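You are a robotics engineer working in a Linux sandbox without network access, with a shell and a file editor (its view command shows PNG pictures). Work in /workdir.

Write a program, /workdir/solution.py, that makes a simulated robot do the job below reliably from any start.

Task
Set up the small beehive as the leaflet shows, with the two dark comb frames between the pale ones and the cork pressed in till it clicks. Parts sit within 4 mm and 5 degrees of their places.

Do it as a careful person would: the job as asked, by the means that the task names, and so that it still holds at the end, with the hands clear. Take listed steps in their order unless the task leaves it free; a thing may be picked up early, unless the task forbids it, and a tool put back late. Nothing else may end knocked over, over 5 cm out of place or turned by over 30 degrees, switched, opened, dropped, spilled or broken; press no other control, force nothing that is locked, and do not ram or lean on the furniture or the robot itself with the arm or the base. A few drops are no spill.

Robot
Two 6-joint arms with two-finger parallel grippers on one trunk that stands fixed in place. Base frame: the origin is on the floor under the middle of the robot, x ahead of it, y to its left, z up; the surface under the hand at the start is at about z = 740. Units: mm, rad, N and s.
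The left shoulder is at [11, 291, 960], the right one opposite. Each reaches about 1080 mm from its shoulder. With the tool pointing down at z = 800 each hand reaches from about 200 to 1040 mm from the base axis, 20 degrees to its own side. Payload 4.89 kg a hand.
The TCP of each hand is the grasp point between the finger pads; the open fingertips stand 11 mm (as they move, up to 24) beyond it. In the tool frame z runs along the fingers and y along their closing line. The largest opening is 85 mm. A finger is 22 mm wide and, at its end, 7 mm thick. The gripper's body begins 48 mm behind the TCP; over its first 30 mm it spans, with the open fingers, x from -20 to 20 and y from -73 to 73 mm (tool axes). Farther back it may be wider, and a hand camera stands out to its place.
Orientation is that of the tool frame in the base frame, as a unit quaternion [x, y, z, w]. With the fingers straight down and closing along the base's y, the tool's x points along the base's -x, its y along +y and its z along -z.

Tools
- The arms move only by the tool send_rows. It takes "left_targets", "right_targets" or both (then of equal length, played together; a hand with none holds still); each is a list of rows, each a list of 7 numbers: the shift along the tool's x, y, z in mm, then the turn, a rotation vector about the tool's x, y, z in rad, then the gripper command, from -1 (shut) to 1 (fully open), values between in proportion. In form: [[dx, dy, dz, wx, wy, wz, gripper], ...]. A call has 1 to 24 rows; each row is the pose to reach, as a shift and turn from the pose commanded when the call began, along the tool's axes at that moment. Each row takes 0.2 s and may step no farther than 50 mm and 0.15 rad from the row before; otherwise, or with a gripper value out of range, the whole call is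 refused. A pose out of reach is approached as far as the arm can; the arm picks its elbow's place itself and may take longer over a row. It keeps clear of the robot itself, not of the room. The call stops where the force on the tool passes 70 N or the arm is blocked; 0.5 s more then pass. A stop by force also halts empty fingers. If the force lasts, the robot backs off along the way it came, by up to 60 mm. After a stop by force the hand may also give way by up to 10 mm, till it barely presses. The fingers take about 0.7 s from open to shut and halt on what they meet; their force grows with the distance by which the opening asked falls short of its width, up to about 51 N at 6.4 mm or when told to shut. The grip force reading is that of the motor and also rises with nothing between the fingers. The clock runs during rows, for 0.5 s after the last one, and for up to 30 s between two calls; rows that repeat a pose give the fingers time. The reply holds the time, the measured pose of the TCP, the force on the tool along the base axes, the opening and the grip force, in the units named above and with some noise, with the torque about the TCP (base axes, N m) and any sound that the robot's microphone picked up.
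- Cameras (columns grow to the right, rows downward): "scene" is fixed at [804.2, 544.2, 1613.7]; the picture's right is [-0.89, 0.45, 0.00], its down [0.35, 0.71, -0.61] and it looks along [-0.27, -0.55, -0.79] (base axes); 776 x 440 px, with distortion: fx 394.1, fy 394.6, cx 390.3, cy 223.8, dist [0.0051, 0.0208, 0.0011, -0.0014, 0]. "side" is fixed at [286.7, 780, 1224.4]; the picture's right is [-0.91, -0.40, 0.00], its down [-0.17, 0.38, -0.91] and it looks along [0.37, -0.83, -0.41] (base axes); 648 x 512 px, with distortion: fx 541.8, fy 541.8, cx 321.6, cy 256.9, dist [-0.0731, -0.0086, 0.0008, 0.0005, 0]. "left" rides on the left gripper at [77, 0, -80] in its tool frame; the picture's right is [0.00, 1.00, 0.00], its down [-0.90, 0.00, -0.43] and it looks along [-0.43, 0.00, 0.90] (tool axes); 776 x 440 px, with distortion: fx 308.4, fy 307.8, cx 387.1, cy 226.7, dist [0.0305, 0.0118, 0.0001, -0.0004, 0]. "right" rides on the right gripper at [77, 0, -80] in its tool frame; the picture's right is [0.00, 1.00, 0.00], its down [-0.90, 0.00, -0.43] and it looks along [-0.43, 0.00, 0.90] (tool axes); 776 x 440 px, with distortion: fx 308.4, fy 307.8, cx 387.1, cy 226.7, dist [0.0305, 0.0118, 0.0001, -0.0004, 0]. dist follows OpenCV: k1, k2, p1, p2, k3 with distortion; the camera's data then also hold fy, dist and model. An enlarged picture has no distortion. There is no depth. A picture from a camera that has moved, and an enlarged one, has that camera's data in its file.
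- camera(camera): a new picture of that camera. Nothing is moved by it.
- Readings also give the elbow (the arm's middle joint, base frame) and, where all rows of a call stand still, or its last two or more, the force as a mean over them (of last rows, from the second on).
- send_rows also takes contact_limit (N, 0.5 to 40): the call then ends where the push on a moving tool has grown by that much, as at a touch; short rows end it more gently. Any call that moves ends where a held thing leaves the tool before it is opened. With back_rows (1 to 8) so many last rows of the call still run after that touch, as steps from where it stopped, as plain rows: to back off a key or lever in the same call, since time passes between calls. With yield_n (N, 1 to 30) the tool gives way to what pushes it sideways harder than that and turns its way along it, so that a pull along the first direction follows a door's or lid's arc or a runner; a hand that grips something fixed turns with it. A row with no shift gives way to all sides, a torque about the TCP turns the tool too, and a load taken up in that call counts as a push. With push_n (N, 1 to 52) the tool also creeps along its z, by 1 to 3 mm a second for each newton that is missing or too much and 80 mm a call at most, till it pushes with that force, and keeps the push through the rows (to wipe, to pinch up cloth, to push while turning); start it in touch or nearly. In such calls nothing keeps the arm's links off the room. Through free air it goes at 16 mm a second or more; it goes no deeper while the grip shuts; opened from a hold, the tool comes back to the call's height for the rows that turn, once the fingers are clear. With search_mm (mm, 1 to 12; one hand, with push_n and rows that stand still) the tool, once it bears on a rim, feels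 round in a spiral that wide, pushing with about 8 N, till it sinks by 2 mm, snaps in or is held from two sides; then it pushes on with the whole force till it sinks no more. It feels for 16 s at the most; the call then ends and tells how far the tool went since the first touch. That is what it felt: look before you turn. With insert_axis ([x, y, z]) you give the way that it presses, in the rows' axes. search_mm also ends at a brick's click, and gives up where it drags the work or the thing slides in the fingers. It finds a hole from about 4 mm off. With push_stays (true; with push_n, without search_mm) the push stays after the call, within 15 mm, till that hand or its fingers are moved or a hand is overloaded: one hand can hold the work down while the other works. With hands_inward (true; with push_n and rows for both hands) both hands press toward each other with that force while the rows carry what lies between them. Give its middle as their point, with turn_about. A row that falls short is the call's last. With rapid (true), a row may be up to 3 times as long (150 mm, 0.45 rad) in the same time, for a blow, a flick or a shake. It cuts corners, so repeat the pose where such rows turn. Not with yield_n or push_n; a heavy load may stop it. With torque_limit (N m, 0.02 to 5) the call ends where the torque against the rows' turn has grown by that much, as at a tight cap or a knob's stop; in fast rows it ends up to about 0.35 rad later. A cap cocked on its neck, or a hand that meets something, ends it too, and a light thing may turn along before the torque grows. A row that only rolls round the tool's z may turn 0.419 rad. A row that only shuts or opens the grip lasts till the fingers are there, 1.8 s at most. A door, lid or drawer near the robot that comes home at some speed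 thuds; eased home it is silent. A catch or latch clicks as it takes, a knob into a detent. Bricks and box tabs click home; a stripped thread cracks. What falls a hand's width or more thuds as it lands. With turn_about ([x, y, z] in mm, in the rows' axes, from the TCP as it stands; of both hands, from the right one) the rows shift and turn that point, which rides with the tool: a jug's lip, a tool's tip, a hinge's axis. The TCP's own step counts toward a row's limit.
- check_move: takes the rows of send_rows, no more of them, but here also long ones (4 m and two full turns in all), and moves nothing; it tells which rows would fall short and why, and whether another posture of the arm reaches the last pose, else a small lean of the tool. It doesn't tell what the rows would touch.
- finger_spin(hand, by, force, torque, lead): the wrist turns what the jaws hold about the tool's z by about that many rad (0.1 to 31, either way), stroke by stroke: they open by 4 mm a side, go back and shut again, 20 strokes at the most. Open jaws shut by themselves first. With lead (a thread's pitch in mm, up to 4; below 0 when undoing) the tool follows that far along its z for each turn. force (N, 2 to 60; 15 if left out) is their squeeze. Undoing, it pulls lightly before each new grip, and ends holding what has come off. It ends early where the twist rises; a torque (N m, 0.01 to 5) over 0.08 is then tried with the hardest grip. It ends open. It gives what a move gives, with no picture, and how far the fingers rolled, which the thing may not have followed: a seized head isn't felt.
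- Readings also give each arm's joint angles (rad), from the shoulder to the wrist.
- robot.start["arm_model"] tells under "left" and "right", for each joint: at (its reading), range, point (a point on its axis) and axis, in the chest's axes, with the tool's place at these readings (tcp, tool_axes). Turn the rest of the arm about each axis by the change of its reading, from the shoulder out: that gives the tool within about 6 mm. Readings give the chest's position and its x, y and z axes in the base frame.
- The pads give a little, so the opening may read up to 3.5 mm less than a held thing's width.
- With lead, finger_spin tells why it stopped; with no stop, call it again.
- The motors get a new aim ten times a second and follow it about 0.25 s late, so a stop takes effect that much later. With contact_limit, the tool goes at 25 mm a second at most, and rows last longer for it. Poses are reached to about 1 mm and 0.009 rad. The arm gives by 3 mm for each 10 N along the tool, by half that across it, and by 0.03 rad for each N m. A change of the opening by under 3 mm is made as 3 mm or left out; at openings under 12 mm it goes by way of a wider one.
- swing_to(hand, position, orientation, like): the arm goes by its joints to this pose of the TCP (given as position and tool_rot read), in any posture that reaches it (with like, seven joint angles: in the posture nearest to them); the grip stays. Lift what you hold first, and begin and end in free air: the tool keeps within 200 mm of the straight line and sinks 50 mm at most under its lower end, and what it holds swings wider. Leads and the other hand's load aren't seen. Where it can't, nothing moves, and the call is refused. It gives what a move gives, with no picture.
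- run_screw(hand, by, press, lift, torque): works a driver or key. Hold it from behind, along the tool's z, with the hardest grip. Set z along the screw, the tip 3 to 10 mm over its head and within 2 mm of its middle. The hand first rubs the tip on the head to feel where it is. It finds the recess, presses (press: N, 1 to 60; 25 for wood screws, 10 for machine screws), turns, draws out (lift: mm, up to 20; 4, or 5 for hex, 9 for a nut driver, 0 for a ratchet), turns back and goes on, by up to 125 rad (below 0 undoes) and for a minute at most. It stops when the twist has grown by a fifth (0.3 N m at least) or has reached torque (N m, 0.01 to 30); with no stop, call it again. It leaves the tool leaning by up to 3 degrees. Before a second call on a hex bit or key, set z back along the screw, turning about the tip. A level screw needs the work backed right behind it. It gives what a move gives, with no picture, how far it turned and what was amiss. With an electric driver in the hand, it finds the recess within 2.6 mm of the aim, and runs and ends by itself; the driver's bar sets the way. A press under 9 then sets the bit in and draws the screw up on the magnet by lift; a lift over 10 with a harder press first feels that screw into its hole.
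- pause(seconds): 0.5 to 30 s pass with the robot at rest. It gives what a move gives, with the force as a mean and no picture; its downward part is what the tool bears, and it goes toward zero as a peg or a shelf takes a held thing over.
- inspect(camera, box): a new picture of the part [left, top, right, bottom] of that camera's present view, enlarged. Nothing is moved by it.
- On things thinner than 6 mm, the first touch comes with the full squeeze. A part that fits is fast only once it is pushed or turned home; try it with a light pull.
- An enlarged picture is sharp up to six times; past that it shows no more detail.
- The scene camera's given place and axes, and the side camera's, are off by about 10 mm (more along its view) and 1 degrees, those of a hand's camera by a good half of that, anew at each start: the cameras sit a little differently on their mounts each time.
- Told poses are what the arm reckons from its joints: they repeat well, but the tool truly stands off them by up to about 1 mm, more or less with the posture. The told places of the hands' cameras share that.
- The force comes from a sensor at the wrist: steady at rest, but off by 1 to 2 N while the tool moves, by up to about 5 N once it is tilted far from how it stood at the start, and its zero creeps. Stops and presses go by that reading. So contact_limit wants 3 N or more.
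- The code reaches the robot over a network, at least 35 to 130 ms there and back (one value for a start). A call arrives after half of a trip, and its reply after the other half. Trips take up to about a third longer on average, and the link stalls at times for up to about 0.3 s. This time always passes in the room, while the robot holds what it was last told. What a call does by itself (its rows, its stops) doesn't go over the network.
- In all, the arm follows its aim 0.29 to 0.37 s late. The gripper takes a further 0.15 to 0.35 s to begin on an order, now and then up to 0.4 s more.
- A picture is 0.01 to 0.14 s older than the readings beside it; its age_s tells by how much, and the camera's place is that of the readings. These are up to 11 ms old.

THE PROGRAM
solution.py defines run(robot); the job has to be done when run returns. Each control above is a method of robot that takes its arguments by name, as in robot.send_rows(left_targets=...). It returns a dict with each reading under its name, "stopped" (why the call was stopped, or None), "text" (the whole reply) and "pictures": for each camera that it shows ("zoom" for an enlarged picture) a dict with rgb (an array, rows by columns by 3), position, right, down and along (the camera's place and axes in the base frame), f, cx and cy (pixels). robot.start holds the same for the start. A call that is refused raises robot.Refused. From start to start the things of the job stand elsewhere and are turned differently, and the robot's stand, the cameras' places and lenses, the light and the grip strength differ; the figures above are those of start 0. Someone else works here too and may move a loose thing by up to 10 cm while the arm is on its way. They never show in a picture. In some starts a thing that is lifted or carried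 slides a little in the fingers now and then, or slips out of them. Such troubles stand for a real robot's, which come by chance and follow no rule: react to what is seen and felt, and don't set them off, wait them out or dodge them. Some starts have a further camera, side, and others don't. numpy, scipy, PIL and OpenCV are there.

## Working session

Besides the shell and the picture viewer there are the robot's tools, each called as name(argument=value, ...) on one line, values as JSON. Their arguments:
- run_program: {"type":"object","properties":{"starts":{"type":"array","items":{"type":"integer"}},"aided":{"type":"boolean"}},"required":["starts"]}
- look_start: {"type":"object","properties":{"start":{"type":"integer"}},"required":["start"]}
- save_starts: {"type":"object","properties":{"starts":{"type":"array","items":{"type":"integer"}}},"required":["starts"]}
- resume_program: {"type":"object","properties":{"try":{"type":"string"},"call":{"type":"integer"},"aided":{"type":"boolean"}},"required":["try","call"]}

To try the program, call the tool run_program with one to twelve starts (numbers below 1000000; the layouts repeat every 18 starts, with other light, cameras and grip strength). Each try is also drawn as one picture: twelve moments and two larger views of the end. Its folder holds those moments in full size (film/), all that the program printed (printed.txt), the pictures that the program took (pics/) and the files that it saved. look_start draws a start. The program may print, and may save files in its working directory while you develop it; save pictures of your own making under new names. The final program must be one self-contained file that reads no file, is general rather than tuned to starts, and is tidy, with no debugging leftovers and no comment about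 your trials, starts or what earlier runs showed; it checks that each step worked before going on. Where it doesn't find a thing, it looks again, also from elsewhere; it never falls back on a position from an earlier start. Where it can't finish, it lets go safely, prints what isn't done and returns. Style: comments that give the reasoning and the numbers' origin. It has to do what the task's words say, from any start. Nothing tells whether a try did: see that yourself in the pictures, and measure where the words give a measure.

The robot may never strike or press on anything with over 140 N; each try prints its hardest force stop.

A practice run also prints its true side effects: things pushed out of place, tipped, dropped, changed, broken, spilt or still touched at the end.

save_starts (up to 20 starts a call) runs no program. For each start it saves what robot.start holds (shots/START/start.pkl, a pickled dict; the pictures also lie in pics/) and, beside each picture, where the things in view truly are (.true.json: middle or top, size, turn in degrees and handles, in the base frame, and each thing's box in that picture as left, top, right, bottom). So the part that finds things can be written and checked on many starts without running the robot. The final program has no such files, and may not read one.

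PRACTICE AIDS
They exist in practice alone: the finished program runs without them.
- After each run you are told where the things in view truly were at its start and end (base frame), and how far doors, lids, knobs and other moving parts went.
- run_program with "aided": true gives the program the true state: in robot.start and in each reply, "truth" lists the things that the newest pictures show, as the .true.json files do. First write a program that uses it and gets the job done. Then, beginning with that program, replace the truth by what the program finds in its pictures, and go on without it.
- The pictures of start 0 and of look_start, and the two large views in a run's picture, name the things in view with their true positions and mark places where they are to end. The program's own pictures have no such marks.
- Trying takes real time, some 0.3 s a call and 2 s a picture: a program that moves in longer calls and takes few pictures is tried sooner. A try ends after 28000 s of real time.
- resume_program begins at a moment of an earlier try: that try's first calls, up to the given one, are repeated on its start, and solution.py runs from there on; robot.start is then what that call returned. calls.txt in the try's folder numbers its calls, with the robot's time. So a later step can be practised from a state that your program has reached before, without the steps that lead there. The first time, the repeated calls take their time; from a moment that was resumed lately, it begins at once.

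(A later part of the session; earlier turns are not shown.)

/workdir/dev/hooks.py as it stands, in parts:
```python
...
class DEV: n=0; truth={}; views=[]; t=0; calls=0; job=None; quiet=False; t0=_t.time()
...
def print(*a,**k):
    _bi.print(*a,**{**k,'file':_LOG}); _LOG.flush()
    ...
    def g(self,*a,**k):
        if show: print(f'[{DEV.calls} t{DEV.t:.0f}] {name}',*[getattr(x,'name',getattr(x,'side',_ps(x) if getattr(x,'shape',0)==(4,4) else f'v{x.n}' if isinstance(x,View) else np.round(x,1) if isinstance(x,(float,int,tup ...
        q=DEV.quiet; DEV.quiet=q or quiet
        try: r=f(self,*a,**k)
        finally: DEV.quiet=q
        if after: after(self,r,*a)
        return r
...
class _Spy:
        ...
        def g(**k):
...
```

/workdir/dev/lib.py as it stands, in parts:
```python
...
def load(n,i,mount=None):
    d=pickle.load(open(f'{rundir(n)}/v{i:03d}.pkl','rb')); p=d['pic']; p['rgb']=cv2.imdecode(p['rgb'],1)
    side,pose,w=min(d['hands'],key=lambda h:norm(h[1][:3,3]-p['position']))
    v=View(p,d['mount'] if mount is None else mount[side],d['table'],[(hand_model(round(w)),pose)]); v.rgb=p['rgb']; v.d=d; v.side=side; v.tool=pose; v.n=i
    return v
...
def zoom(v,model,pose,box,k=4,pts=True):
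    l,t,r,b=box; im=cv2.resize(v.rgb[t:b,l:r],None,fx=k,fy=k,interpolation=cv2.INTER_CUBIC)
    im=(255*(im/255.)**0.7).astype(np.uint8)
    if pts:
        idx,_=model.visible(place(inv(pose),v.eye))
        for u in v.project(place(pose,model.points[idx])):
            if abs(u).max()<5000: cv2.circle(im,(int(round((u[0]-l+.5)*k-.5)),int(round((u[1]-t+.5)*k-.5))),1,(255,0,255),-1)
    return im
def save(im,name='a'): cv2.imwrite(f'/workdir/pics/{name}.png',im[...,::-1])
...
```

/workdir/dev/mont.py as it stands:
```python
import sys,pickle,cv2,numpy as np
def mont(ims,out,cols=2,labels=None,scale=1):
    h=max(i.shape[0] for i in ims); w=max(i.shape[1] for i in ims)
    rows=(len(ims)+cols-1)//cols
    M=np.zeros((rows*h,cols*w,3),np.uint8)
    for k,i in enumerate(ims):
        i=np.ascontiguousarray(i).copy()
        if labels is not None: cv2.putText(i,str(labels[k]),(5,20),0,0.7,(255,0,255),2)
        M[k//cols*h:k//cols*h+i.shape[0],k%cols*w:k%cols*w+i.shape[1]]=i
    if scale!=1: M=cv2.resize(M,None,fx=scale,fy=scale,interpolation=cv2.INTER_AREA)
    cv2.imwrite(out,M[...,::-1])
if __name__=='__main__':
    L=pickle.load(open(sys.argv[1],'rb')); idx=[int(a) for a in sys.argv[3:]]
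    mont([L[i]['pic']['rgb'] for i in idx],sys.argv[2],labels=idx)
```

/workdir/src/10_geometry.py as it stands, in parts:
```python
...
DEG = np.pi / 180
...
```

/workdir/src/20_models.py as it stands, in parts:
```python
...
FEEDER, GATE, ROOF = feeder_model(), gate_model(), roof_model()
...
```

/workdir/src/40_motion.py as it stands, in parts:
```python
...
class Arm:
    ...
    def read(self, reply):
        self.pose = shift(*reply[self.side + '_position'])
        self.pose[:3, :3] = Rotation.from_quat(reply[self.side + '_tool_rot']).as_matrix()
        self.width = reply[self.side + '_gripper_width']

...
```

```bash
cd /workdir && sed -n '556,584p' runs/039_start116/log.txt | cut -c1-230; echo; n=$(grep -n "Setback: the gate catches" runs/039_start118/log.txt | cut -d: -f1); sed -n "$((n-62)),$((n+42))p" runs/039_start118/log.txt | grep -v "contact_limit': 10" | cut -c1-170
```

```text
     #216 left {'contact_limit': 10} rows 4 asked [ 0.11 -0.23 30.38] at [673.8, -22.8, 916.3] F [0.1, -0.2, 0.3] T [0.03, 0.01, -0.01] w 33.6   
     v72 CORK q0.83 n34 c0.60 moved 0.5mm 0.2deg (673.4,-22.8,884.4 h-4.2 t0.1,0.3)
     v72 CORK q0.83 n34 c0.60 moved 0.6mm 0.1deg (673.4,-22.8,884.5 h-4.2 t0.1,0.3)
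     v72 CORK q0.77 n30 c0.55 moved 0.8mm 5.1deg (673.6,-22.8,885.0 h-4.2 t-1.7,-4.6)
     v72 CORK q0.77 n30 c0.55 moved 0.9mm 5.4deg (673.6,-22.8,885.1 h-4.2 t-1.7,-5.0)
     v72 CORK q0.60 n24 c0.47 moved 6.2mm 10.5deg (674.0,-22.8,885.6 h-4.2 t-3.8,-9.6)
     v72 CORK q0.39 n20 c0.30 moved 17.1mm 25.0deg (665.4,-19.9,892.3 h-2.5 t7.6,24.0)
     v72 CORK q0.42 n15 c0.36 moved 17.5mm 27.7deg (679.1,-25.0,885.4 h-2.1 t-8.3,-26.3)
     v72 CORK q0.41 n15 c0.36 moved 6.0mm 22.4deg (680.7,-26.4,888.0 h-3.3 t-7.7,-20.8)
     v72 CORK q0.41 n11 c0.21 moved 36.2mm 7.6deg (686.4,-27.4,866.2 h-4.1 t-2.4,-7.0)
     v72 CORK q0.26 n15 c0.22 moved 16.9mm 22.4deg (675.0,-24.6,888.0 h-2.8 t6.4,21.7)
     grasp [-0.   -0.18 31.85] axis tilt [0.26 0.17] width 33.6  vs seat [-0.47  0.37 16.71] [-0.11  0.27  0.05]
     v72 BOX q0.97 n152 c0.74 moved 0.1mm 0.0deg (673.7,-22.7,739.8 h-94.3 t0.2,0.0)
     #218 left {'contact_limit': 5} rows 8 asked [-0.42 -0.11 11.71] at [674.4, -23.3, 910.3] F [-0.2, -0.3, -0.4] T [0.05, -0.03, -0.02] w 33.6 STOP stopped in row 8 (left hand): the force on the tool changed by as much as was as
     #219 left {'push_n': 10, 'search_mm': 3} rows 3 asked [0. 0. 0.] at [678.8, -17.6, 903.2] F [-3.0, 7.7, 8.8] T [-0.04, 0.02, -0.05] w 33.6   
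   lowered cork 3.6
[220 t470] press_cork left
     #223 left {'contact_limit': 10} rows 4 asked [ 3.37 -4.47 -5.68] at [674.1, -23.7, 930.0] F [0.6, 0.2, -0.1] T [-0.03, 0.09, -0.04] w 0.0   
     #224 left {'contact_limit': 5} rows 13 asked [-0.23 -0.26 18.  ] at [674.2, -23.6, 918.7] F [0.0, 0.3, 1.2] T [-0.03, -0.01, -0.01] w 0.0 STOP stopped in row 11 (left hand): the force on the tool changed by as much as was ask
     #225 left {'push_n': 15} rows 6 asked [0. 0. 0.] at [674.3, -23.8, 918.3] F [-2.8, 2.1, 15.7] T [0.04, 0.1, 0.02] w 0.0   
     #226 left {'push_n': 28} rows 6 asked [0. 0. 0.] at [674.2, -23.4, 917.5] F [-5.3, 3.3, 27.2] T [0.16, 0.28, 0.03] w 0.0   ['heard: snap']
     #227 left {'push_n': 1} rows 8 asked [0. 0. 0.] at [674.3, -23.4, 917.8] F [0.3, 0.0, 0.5] T [0.0, 0.03, -0.02] w 0.0   
[228 t487] check_seated left cork
[229 t487] go left (700.5,51.8,1027.4 h160.4 t-169.6,60.3)
     v73 BOX q0.24 n45 c0.22 moved 4.8mm 0.6deg (673.8,-23.8,744.4 h-93.9 t0.2,-0.4)
     v73 BOX q0.97 n202 c0.87 moved 7.1mm 0.4deg (678.0,-17.1,740.3 h-93.9 t0.2,-0.0)
     v74 BOX q0.94 n141 c0.85 moved 0.6mm 0.1deg (678.3,-17.1,739.8 h-93.9 t0.2,0.0)
     v74 CORK q0.89 n75 c0.82 moved 0.5mm 0.8deg (678.3,-17.4,868.3 h-3.7 t-0.3,-0.6)
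[231 t489] fetch roof

[214 t457] put_in right
[214 t457] bring right
[214 t457] go right (662.9,54.4,920.7 h-160.5 t-168.7,-59.6)
[214 t457] go left (450.0,660.0,1150.0 h120.0 t90.0,-155.9)
     v72 GATE q0.73 n99 c0.67 moved 0.9mm 0.4deg (641.7,47.0,828.1 h110.0 t-0.2,-0.1)
     v72 GATE q0.74 n100 c0.68 moved 0.9mm 0.5deg (641.8,47.0,828.1 h110.1 t-0.2,-0.2)
     v72 GATE q0.74 n100 c0.68 moved 0.9mm 0.6deg (641.9,47.0,828.0 h110.1 t-0.2,-0.2)
     v72 GATE q0.74 n100 c0.68 moved 0.9mm 0.6deg (641.9,47.0,828.0 h110.1 t-0.2,-0.2)
     v72 GATE q0.73 n99 c0.67 moved 6.5mm 0.5deg (641.8,47.0,828.1 h110.1 t-0.2,-0.2)
     v72 GATE q0.63 n88 c0.59 moved 22.4mm 0.3deg (641.3,47.0,847.8 h109.6 t-0.4,0.4)
     v72 GATE q0.10 n12 c0.08 moved 3.8mm 4.9deg (627.1,41.4,831.6 h110.0 t-2.1,4.7)
     v72 GATE q0.62 n87 c0.59 moved 26.1mm 0.4deg (641.3,47.0,848.3 h109.5 t-0.4,0.5)
     v72 GATE q0.05 n8 c0.05 moved 1.8mm 2.5deg (623.9,40.6,832.9 h109.4 t-1.2,2.5)
     v72 GATE q0.01 n1 c0.01 moved 3.0mm 1.9deg (660.3,53.5,821.9 h109.7 t0.3,-1.6)
     grasp [ 2.21  0.29 94.68] axis tilt [12.19  0.01] width 22.0  vs seat [ -0.23 -20.27  77.21] [-0.26  0.2   0.42]
     v72 BOX q0.72 n65 c0.43 moved 0.7mm 0.1deg (533.5,54.6,739.7 h109.6 t-0.1,0.2)
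     v72 BOX q0.72 n65 c0.43 moved 0.7mm 0.1deg (533.5,54.6,739.7 h109.6 t-0.1,0.2)
     v72 BOX q0.72 n65 c0.43 moved 0.7mm 0.1deg (533.5,54.6,739.7 h109.6 t-0.1,0.2)
     v72 BOX q0.72 n65 c0.43 moved 0.7mm 0.1deg (533.5,54.6,739.7 h109.6 t-0.1,0.2)
[218 t468] go right (663.2,54.7,920.4 h-160.8 t169.0,58.7)
[218 t468] lower right 62.0 0
[218 t468] line_up right 62.0 [0 0]
     v73 GATE q0.78 n52 c0.35 moved 2.5mm 1.8deg (621.1,39.6,812.8 h109.2 t-0.7,1.6)
     v73 GATE q0.97 n64 c0.43 moved 4.0mm 2.9deg (619.9,39.1,812.0 h109.3 t-1.1,2.6)
     grasp [ 5.53  0.54 96.94] axis tilt [ 9.4  -0.02] width 22.0  vs seat [-0.56  3.37 60.51] [ 2.63  0.1  -0.27]
     v73 BOX q1.00 n62 c0.49 moved 0.3mm 0.1deg (533.3,54.5,740.0 h109.6 t-0.1,0.1)
     v74 GATE q0.96 n66 c0.45 moved 0.7mm 0.3deg (623.0,41.0,813.6 h109.3 t-0.2,0.2)
     grasp [ 5.22 -0.04 96.94] axis tilt [9.49 0.22] width 22.0  vs seat [ 0.09 -0.37 61.82] [ 0.05  0.06 -0.36]
     v74 BOX q1.00 n68 c0.54 moved 0.2mm 0.0deg (533.5,54.5,740.0 h109.6 t-0.1,0.1)
     #223 right {'contact_limit': 5} rows 24 asked [-10.45  -0.    63.14] at [643.0, 47.7, 899.3] F [0.9, -0.8, 0.4] T [0.19, 0.02, -0.01] w 22.0 STOP stopped in row 9 (r
[223 t476] line_up right 62.0 [0 0]
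     v75 GATE q0.93 n63 c0.43 moved 0.4mm 0.3deg (622.9,40.8,813.9 h109.2 t-0.2,0.0)
     grasp [ 5.57 -0.03 96.84] axis tilt [9.31 0.24] width 22.0  vs seat [-0.02 -0.12 62.12] [-0.11  0.11 -0.48]
     v75 BOX q1.00 n68 c0.54 moved 0.1mm 0.1deg (533.5,54.3,739.9 h109.6 t-0.1,0.1)
     #226 right {'contact_limit': 5} rows 24 asked [-10.48  -0.37  63.13] at [642.7, 47.6, 899.6] F [-1.3, -1.4, 2.2] T [0.07, 0.19, 0.01] w 22.0 STOP stopped in row 9 (r
[226 t480] line_up right 62.0 [0 1]
     v76 GATE q0.99 n67 c0.45 moved 0.3mm 0.2deg (623.3,40.5,814.1 h109.9 t0.2,-0.3)
     grasp [ 5.64  0.28 96.81] axis tilt [9.36 0.13] width 22.0  vs seat [-0.24 -0.45 62.38] [-0.52 -0.11  0.27]
     v76 BOX q1.00 n67 c0.53 moved 0.1mm 0.0deg (533.4,54.4,739.9 h109.6 t-0.1,0.1)
     #229 right {'contact_limit': 5} rows 24 asked [-9.97 -0.22 63.22] at [642.6, 47.1, 900.8] F [0.7, -0.7, 0.5] T [0.13, -0.01, -0.03] w 22.0 STOP stopped in row 9 (rig
[229 t484] line_up right 62.0 [ 0 -1]
     v77 GATE q0.95 n71 c0.48 moved 0.4mm 0.2deg (625.0,41.3,813.6 h109.7 t0.2,-0.2)
     grasp [ 5.31 -0.   96.92] axis tilt [9.52 0.08] width 22.0  vs seat [-0.13 -2.48 61.84] [-0.45 -0.23  0.19]
     v77 BOX q1.00 n66 c0.52 moved 0.1mm 0.0deg (533.3,54.3,740.0 h109.6 t-0.2,0.2)
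     #232 right {'contact_limit': 5} rows 24 asked [-10.08   0.15  63.2 ] at [644.7, 47.7, 902.9] F [-0.3, -1.3, 2.1] T [0.06, 0.12, -0.03] w 22.0 STOP stopped in row 7 (
[232 t488] line_up right 62.0 [1 0]
     v78 GATE q0.97 n65 c0.44 moved 0.4mm 0.4deg (620.8,42.0,813.9 h108.9 t-0.2,0.6)
     grasp [ 5.7   0.11 96.97] axis tilt [9.12 0.09] width 22.0  vs seat [ 2.05  1.27 62.1 ] [ 0.39 -0.14 -0.67]
     v78 BOX q1.00 n62 c0.49 moved 0.2mm 0.1deg (533.2,54.4,739.9 h109.5 t-0.1,0.1)
     #235 right {'contact_limit': 5} rows 24 asked [-10.5   -0.32  63.13] at [642.3, 48.9, 898.9] F [0.1, -1.7, 0.7] T [0.25, 0.07, -0.05] w 22.0 STOP stopped in row 9 (r
[235 t492] line_up right 62.0 [-1  0]
     v79 GATE q0.97 n67 c0.45 moved 0.4mm 0.1deg (623.3,39.8,813.8 h109.2 t-0.2,-0.1)
     grasp [ 5.4  -0.06 97.09] axis tilt [9.19 0.09] width 22.0  vs seat [-1.05 -0.51 62.12] [-0.17  0.17 -0.26]
     v79 BOX q1.00 n67 c0.53 moved 0.3mm 0.0deg (533.3,54.1,739.9 h109.5 t-0.2,0.1)
     #238 right {'contact_limit': 5} rows 24 asked [-9.96 -0.32 63.22] at [642.7, 46.8, 899.9] F [1.1, -1.3, 4.1] T [-0.15, 0.64, -0.05] w 22.0 STOP stopped in row 9 (rig
Setback: the gate catches 53 mm above its seat.
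[238 t496] recover gate
[240 t500] go left (575.3,23.4,1004.0 h-160.5 t169.7,60.0)
[240 t500] go right (450.0,-660.0,1150.0 h-120.0 t-90.0,-155.9)
[243 t509] check_seated left gate
[244 t509] go left (549.7,98.8,1004.5 h-160.4 t169.4,60.3)
     v81 BOX q1.00 n126 c1.00 moved 0.4mm 0.1deg (533.4,53.9,740.2 h109.5 t-0.1,0.0)
     v82 BOX q1.00 n126 c1.00 moved 0.9mm 0.1deg (533.3,54.2,739.4 h109.5 t0.1,-0.0)
     v82 GATE q0.00 n0 c0.00 moved 0.0mm 0.0deg (622.4,40.1,751.4 h109.5 t0.1,-0.0)
[246 t512] put_in right
[246 t512] bring right
[246 t512] go right (660.8,53.5,923.4 h-160.4 t-168.9,-60.0)
[246 t512] go left (450.0,660.0,1150.0 h120.0 t90.0,-155.9)
     v83 GATE q0.59 n80 c0.54 moved 6.1mm 3.5deg (644.7,48.1,833.8 h109.6 t1.2,-3.6)
     v83 GATE q0.79 n108 c0.72 moved 5.8mm 4.3deg (646.1,48.4,824.0 h109.8 t1.4,-4.5)
     v83 GATE q0.77 n106 c0.71 moved 6.0mm 5.1deg (646.8,48.8,824.6 h109.7 t1.7,-5.2)
     v83 GATE q0.77 n106 c0.71 moved 6.0mm 5.1deg (646.8,48.8,824.6 h109.7 t1.7,-5.2)
     v83 GATE q0.83 n114 c0.76 moved 12.3mm 5.9deg (647.6,49.2,825.1 h109.6 t2.1,-6.0)
     v83 GATE q0.63 n88 c0.59 moved 9.6mm 4.6deg (645.4,48.2,836.4 h109.7 t1.5,-4.8)
     v83 GATE q0.49 n40 c0.23 moved 70.6mm 45.9deg (696.9,66.5,841.1 h109.3 t15.3,-43.7)
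     v83 GATE q0.62 n87 c0.59 moved 15.0mm 4.2deg (644.9,48.0,838.3 h109.8 t1.3,-4.4)
     v83 GATE q0.07 n10 c0.07 moved 29.1mm 18.0deg (652.4,50.9,825.2 h109.6 t6.0,-17.4)
     v83 GATE q0.28 n25 c0.17 moved 30.5mm 9.2deg (646.1,46.3,852.1 h109.4 t-3.8,8.0)
     grasp [  0.84   0.06 100.6 ] axis tilt [13.42  0.09] width 22.0  vs seat [ -0.05 -25.14  72.59] [-4.62  0.23  0.28]
     v83 BOX q1.00 n78 c0.55 moved 0.5mm 0.1deg (533.5,54.4,739.7 h109.4 t0.0,-0.0)
[250 t523] go right (664.5,54.7,926.4 h-160.7 t-168.6,-59.1)
[251 t525] lower right 62.0 0
[251 t525] line_up right 62.0 [0 0]
     v84 GATE q0.99 n71 c0.47 moved 1.0mm 0.8deg (622.4,40.2,813.2 h109.3 t-0.2,0.6)
     grasp [  1.42   0.02 101.39] axis tilt [12.69  0.14] width 22.0  vs seat [ 0.08  0.11 61.45] [ 0.61 -0.02 -0.13]
     v84 BOX q1.00 n70 c0.56 moved 0.1mm 0.1deg (533.5,54.3,739.7 h109.5 t-0.0,0.0)
     #254 right {'contact_limit': 5} rows 24 asked [-14.41  -0.06  62.36] at [645.5, 48.0, 849.1] F [-0.6, -1.4, 3.8] T [0.16, 0.02, -0.05] w 22.0   
     #255 right {'contact_limit': 5} rows 1 asked [-0.29  0.01  1.7 ] at [645.5, 48.1, 849.1] F [0.3, -0.8, 8.8] T [0.06, 0.06, -0.04] w 22.0   
   lowered gate -1.2
[257 t538] check_seated right gate
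[258 t538] go right (694.4,-19.4,953.9 h-160.8 t-168.8,-58.9)
     v85 BOX q0.83 n77 c0.46 moved 0.2mm 0.1deg (533.5,54.2,739.9 h109.5 t-0.1,0.0)
     v85 BOX q0.83 n77 c0.46 moved 0.2mm 0.1deg (533.5,54.2,739.9 h109.5 t-0.1,0.0)
     v86 BOX q0.88 n106 c0.45 moved 0.6mm 0.1deg (533.4,53.9,740.3 h109.4 t-0.2,0.0)
     v86 BOX q0.88 n106 c0.45 moved 0.6mm 0.1deg (533.4,53.9,740.3 h109.4 t-0.2,0.0)
     v86 GATE q0.67 n70 c0.23 moved 3.0mm 2.2deg (622.5,36.8,753.0 h110.0 t-2.3,0.4)
[260 t540] fetch crown board
```

```bash
cd /workdir && cat dev/vm.py; python3 dev/vm.py 39:118 72 73 74 79 83 84
```

```text
import sys,cv2,glob
sys.path.insert(0,'/workdir/dev')
from mont import mont
ims=[];lab=[]
for a in sys.argv[1:]:
    if ':' in a:
        r,s=a.split(':'); d=glob.glob(f'/workdir/runs/{int(r):03d}_start{s or "*"}')[0]; tag=s
    else: ims.append(cv2.imread(f'{d}/v{int(a):03d}.jpg')[...,::-1]); lab.append(f'{tag}:{a}')
mont(ims,'/workdir/pics/a.png',labels=lab)
```

View /workdir/pics/a.png

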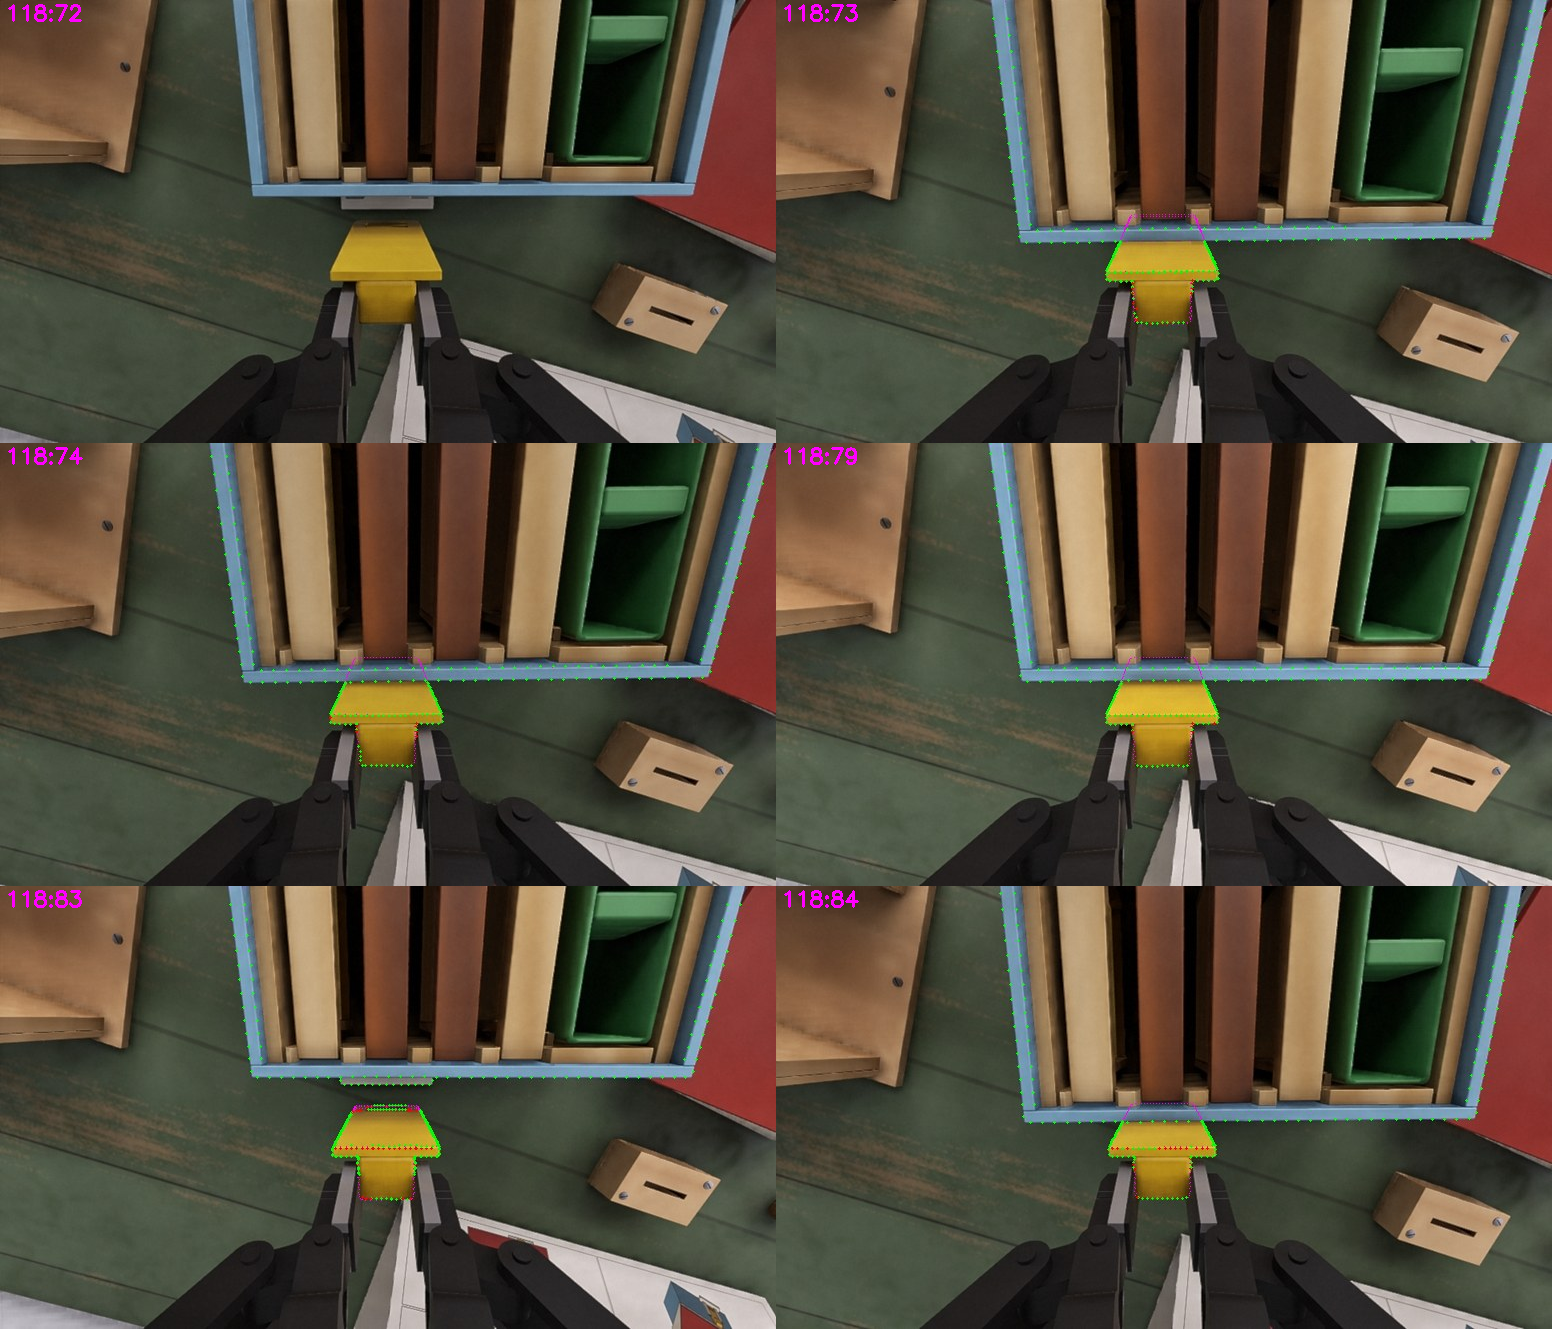

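```bash
cd /workdir && sed -n 1,75p dev/lib.py | cut -c1-200; grep -h "grasp .*axis tilt \[ *-\?1\?[0-9]\.[0-9]* .*width 2[12].* vs seat" runs/0{28,29,33,34,36,37,39}_*/log.txt | head -0
for r in runs/0{28,29,33,34,36,37,39}_*; do awk -v r=$r '/GATE q/{g=1;l=$1" "$3; next} /^     grasp/{if(g&&/vs seat/){sub(/ width.*/,""); sub(/ *grasp/,""); print r, l, $0}} {g=0}' $r/log.txt; done | sed 's/runs.//; s/axis tilt//' | awk '$0 !~ /\] +\[ *-/' | head -70
```

```text
import sys,pickle,json,time,glob
sys.path.insert(0,'/workdir/dev')
for f in sorted(glob.glob('/workdir/src/*.py')): exec(compile(open(f).read(),f,'exec'))
from mont import mont
np.set_printoptions(precision=2,suppress=True,linewidth=200)
def overlay(v,rgb,items=(),fits=(),near=False):
    im=rgb.copy()
    for m,T in items:
        idx,_=m.visible(place(inv(T),v.eye))
        for u in v.project(place(T,m.points[idx])):
            if abs(u).max()<5000: cv2.circle(im,(int(round(u[0])),int(round(u[1]))),1,(255,0,255),-1)
    if near:
        for m,T in v.near:
            for s in m.solids:
                P=place(T,s.corners)
                if ((P-v.eye)@v.pose[:3,2]).min()>5: cv2.polylines(im,[cv2.convexHull(v.project(P).astype(np.int32))],True,(0,255,255),1)
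    for f in fits:
        for e in f.edges:
            if e.view is v:
                for u,r in zip(e.pixels,e.misfit(f.pose)): cv2.circle(im,(int(round(u[0])),int(round(u[1]))),1,(0,255,0) if abs(r)<1.2 else (255,0,0),-1)
    return im
PAL={'blue':(0,0,255),'red':(255,0,0),'green':(0,255,0),'yellow':(255,255,0),'wood':(230,170,110),'brown':(120,50,0),'white':(255,255,255)}
def labels(v):
    im=np.zeros(v.lab.shape,np.uint8)+60
    for c,p in PAL.items(): im[v.mask(c)>0]=p
    return im
def truth(s):
    T={}
    for c in ['scene','side','left','right']:
        for t in json.load(open(f'/workdir/shots/{s}/pics/000_{c}.true.json'))['things']: T[(t['name'],tuple(t['centre']))]=t
    return list(T.values())
def shot(s,h):
    st=pickle.load(open(f'/workdir/shots/{s}/start.pkl','rb'))
    p=dict(st['pictures'][h]); K=np.array([[p['f'],0,p['cx']],[0,p['fy'],p['cy']],[0,0,1]]); K2=K.copy(); K2[1,1]=p['f']
    p['rgb']=cv2.undistort(p['rgb'],K,np.array(p['dist']),None,K2)
    T=shift(*st[h+'_position']); T[:3,:3]=Rotation.from_quat(st[h+'_tool_rot']).as_matrix()
    return View(p,np.eye(4),table_colour(p['rgb']),[(hand_model(85),T)]),p['rgb']
def rundir(n):
    a,*b=str(n).split(':'); return glob.glob(f'/workdir/runs/{int(a):03d}_start'+(b[0] if b else '*'))[0]
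def load(n,i,mount=None):
    d=pickle.load(open(f'{rundir(n)}/v{i:03d}.pkl','rb')); p=d['pic']; p['rgb']=cv2.imdecode(p['rgb'],1)
    side,pose,w=min(d['hands'],key=lambda h:norm(h[1][:3,3]-p['position']))
    v=View(p,d['mount'] if mount is None else mount[side],d['table'],[(hand_model(round(w)),pose)]); v.rgb=p['rgb']; v.d=d; v.side=side; v.tool=pose; v.n=i
    return v
def ps(T):
    w=rotvec(T@turn(z=-heading(T)))/DEG
    return f'({T[0,3]:.1f},{T[1,3]:.1f},{T[2,3]:.1f} h{heading(T)/DEG:.1f} t{w[0]:.1f},{w[1]:.1f})'
class FakeRobot:
    start=pickle.load(open('/workdir/shots/0/start.pkl','rb'))
def zoom(v,model,pose,box,k=4,pts=True):
    l,t,r,b=box; im=cv2.resize(v.rgb[t:b,l:r],None,fx=k,fy=k,interpolation=cv2.INTER_CUBIC)
    im=(255*(im/255.)**0.7).astype(np.uint8)
    if pts:
        idx,_=model.visible(place(inv(pose),v.eye))
        for u in v.project(place(pose,model.points[idx])):
            if abs(u).max()<5000: cv2.circle(im,(int(round((u[0]-l+.5)*k-.5)),int(round((u[1]-t+.5)*k-.5))),1,(255,0,255),-1)
    return im
def save(im,name='a'): cv2.imwrite(f'/workdir/pics/{name}.png',im[...,::-1])
def job_at(r,call,view=None):
    S=pickle.load(open(f'{rundir(r)}/state{call:03d}.pkl','rb')); J=Job(FakeRobot)
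    for t in J.things: vars(t).update(S['things'][t.name]); t.model=t.fallen_model if t.name in S.get('fallen',()) else t.usual_model
    J.table=Solid(S['table']) if S.get('table') is not None else table_top([load(r,i) for i in range(10)])
    for a,d in zip(J.arms,S['arms']):
        vars(a).update(d); a.held=next((t for t in J.things if t.name==d['held']),None)
        a.used=(a.held.grips+a.held.odd_grips+list(a.held.first_grips))[d['used']] if a.held else None
        v=load(r,0); a.view=v; a.camera=inv(v.tool)@v.told; a.pose=a.aim=J.lookout(a,PARKING)
        if a.held: a.pose=a.aim=a.held.pose@inv(a.grasp); a.width=a.held_width
    return J
033_start109 v57 q0.00  [ 1.92 -0.81 95.2 ]  [11.96  0.07]
033_start109 v58 q0.99  [ 2.86 -0.75 96.16]  [10.9  0.1]
033_start109 v59 q0.97  [ 3.65 -0.99 95.83]  [10.76  0.1 ]
034_start11 v94 q0.03  [-57.99   0.79  75.86]  [49.4  -0.43]
036_start0 v28 q1.00  [-34.95   0.53  32.78]  [50.38 -0.18]
036_start0 v29 q1.00  [-35.81   0.05  32.02]  [51.38  0.31]
036_start1 v35 q0.00  [ 2.42 -0.   95.39]  [11.83 -0.1 ]
036_start1 v36 q1.00  [ 3.17  0.1  95.98]  [10.93 -0.05]
039_start118 v72 q0.01  [ 2.21  0.29 94.68]  [12.19  0.01]
039_start118 v73 q0.97  [ 5.53  0.54 96.94]  [ 9.4  -0.02]
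039_start118 v74 q0.96  [ 5.22 -0.04 96.94]  [9.49 0.22]
039_start118 v75 q0.93  [ 5.57 -0.03 96.84]  [9.31 0.24]
039_start118 v76 q0.99  [ 5.64  0.28 96.81]  [9.36 0.13]
039_start118 v77 q0.95  [ 5.31 -0.   96.92]  [9.52 0.08]
039_start118 v78 q0.97  [ 5.7   0.11 96.97]  [9.12 0.09]
039_start118 v79 q0.97  [ 5.4  -0.06 97.09]  [9.19 0.09]
039_start118 v83 q0.28  [  0.84   0.06 100.6 ]  [13.42  0.09]
039_start118 v84 q0.99  [  1.42   0.02 101.39]  [12.69  0.14]
```

```bash
cd /workdir && cat > /tmp/g1.py <<'E'
exec(open('/workdir/dev/lib.py').read())
ims=[];lab=[]
for r,i in (('39:118',72),('39:118',73),('39:118',83),('33:109',57),('36:1',35),('33:109',58)):
    v=load(r,i); nx=load(r,i+1); g=inv(nx.tool)@nx.d['poses']['gate']
    T=v.tool@g
    ims.append(zoom(v,GATE,T,(315,210,460,330),5)); lab.append(f'{r}:{i}')
    print(r,i,g[:3,3],g[:2,2]/DEG)
im=np.vstack([np.hstack(ims[k:k+2]) for k in (0,2,4)]); save(im)
E
OMP_NUM_THREADS=1 python3 /tmp/g1.py
```

```text
39:118 72 [ 2.21  0.29 94.68] [12.19  0.01]
39:118 73 [ 5.53  0.54 96.94] [ 9.4  -0.02]
39:118 83 [  0.84   0.06 100.6 ] [13.42  0.09]
33:109 57 [ 1.92 -0.81 95.2 ] [11.96  0.07]
36:1 35 [ 2.42 -0.   95.39] [11.83 -0.1 ]
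33:109 58 [ 2.86 -0.75 96.16] [10.9  0.1]
```

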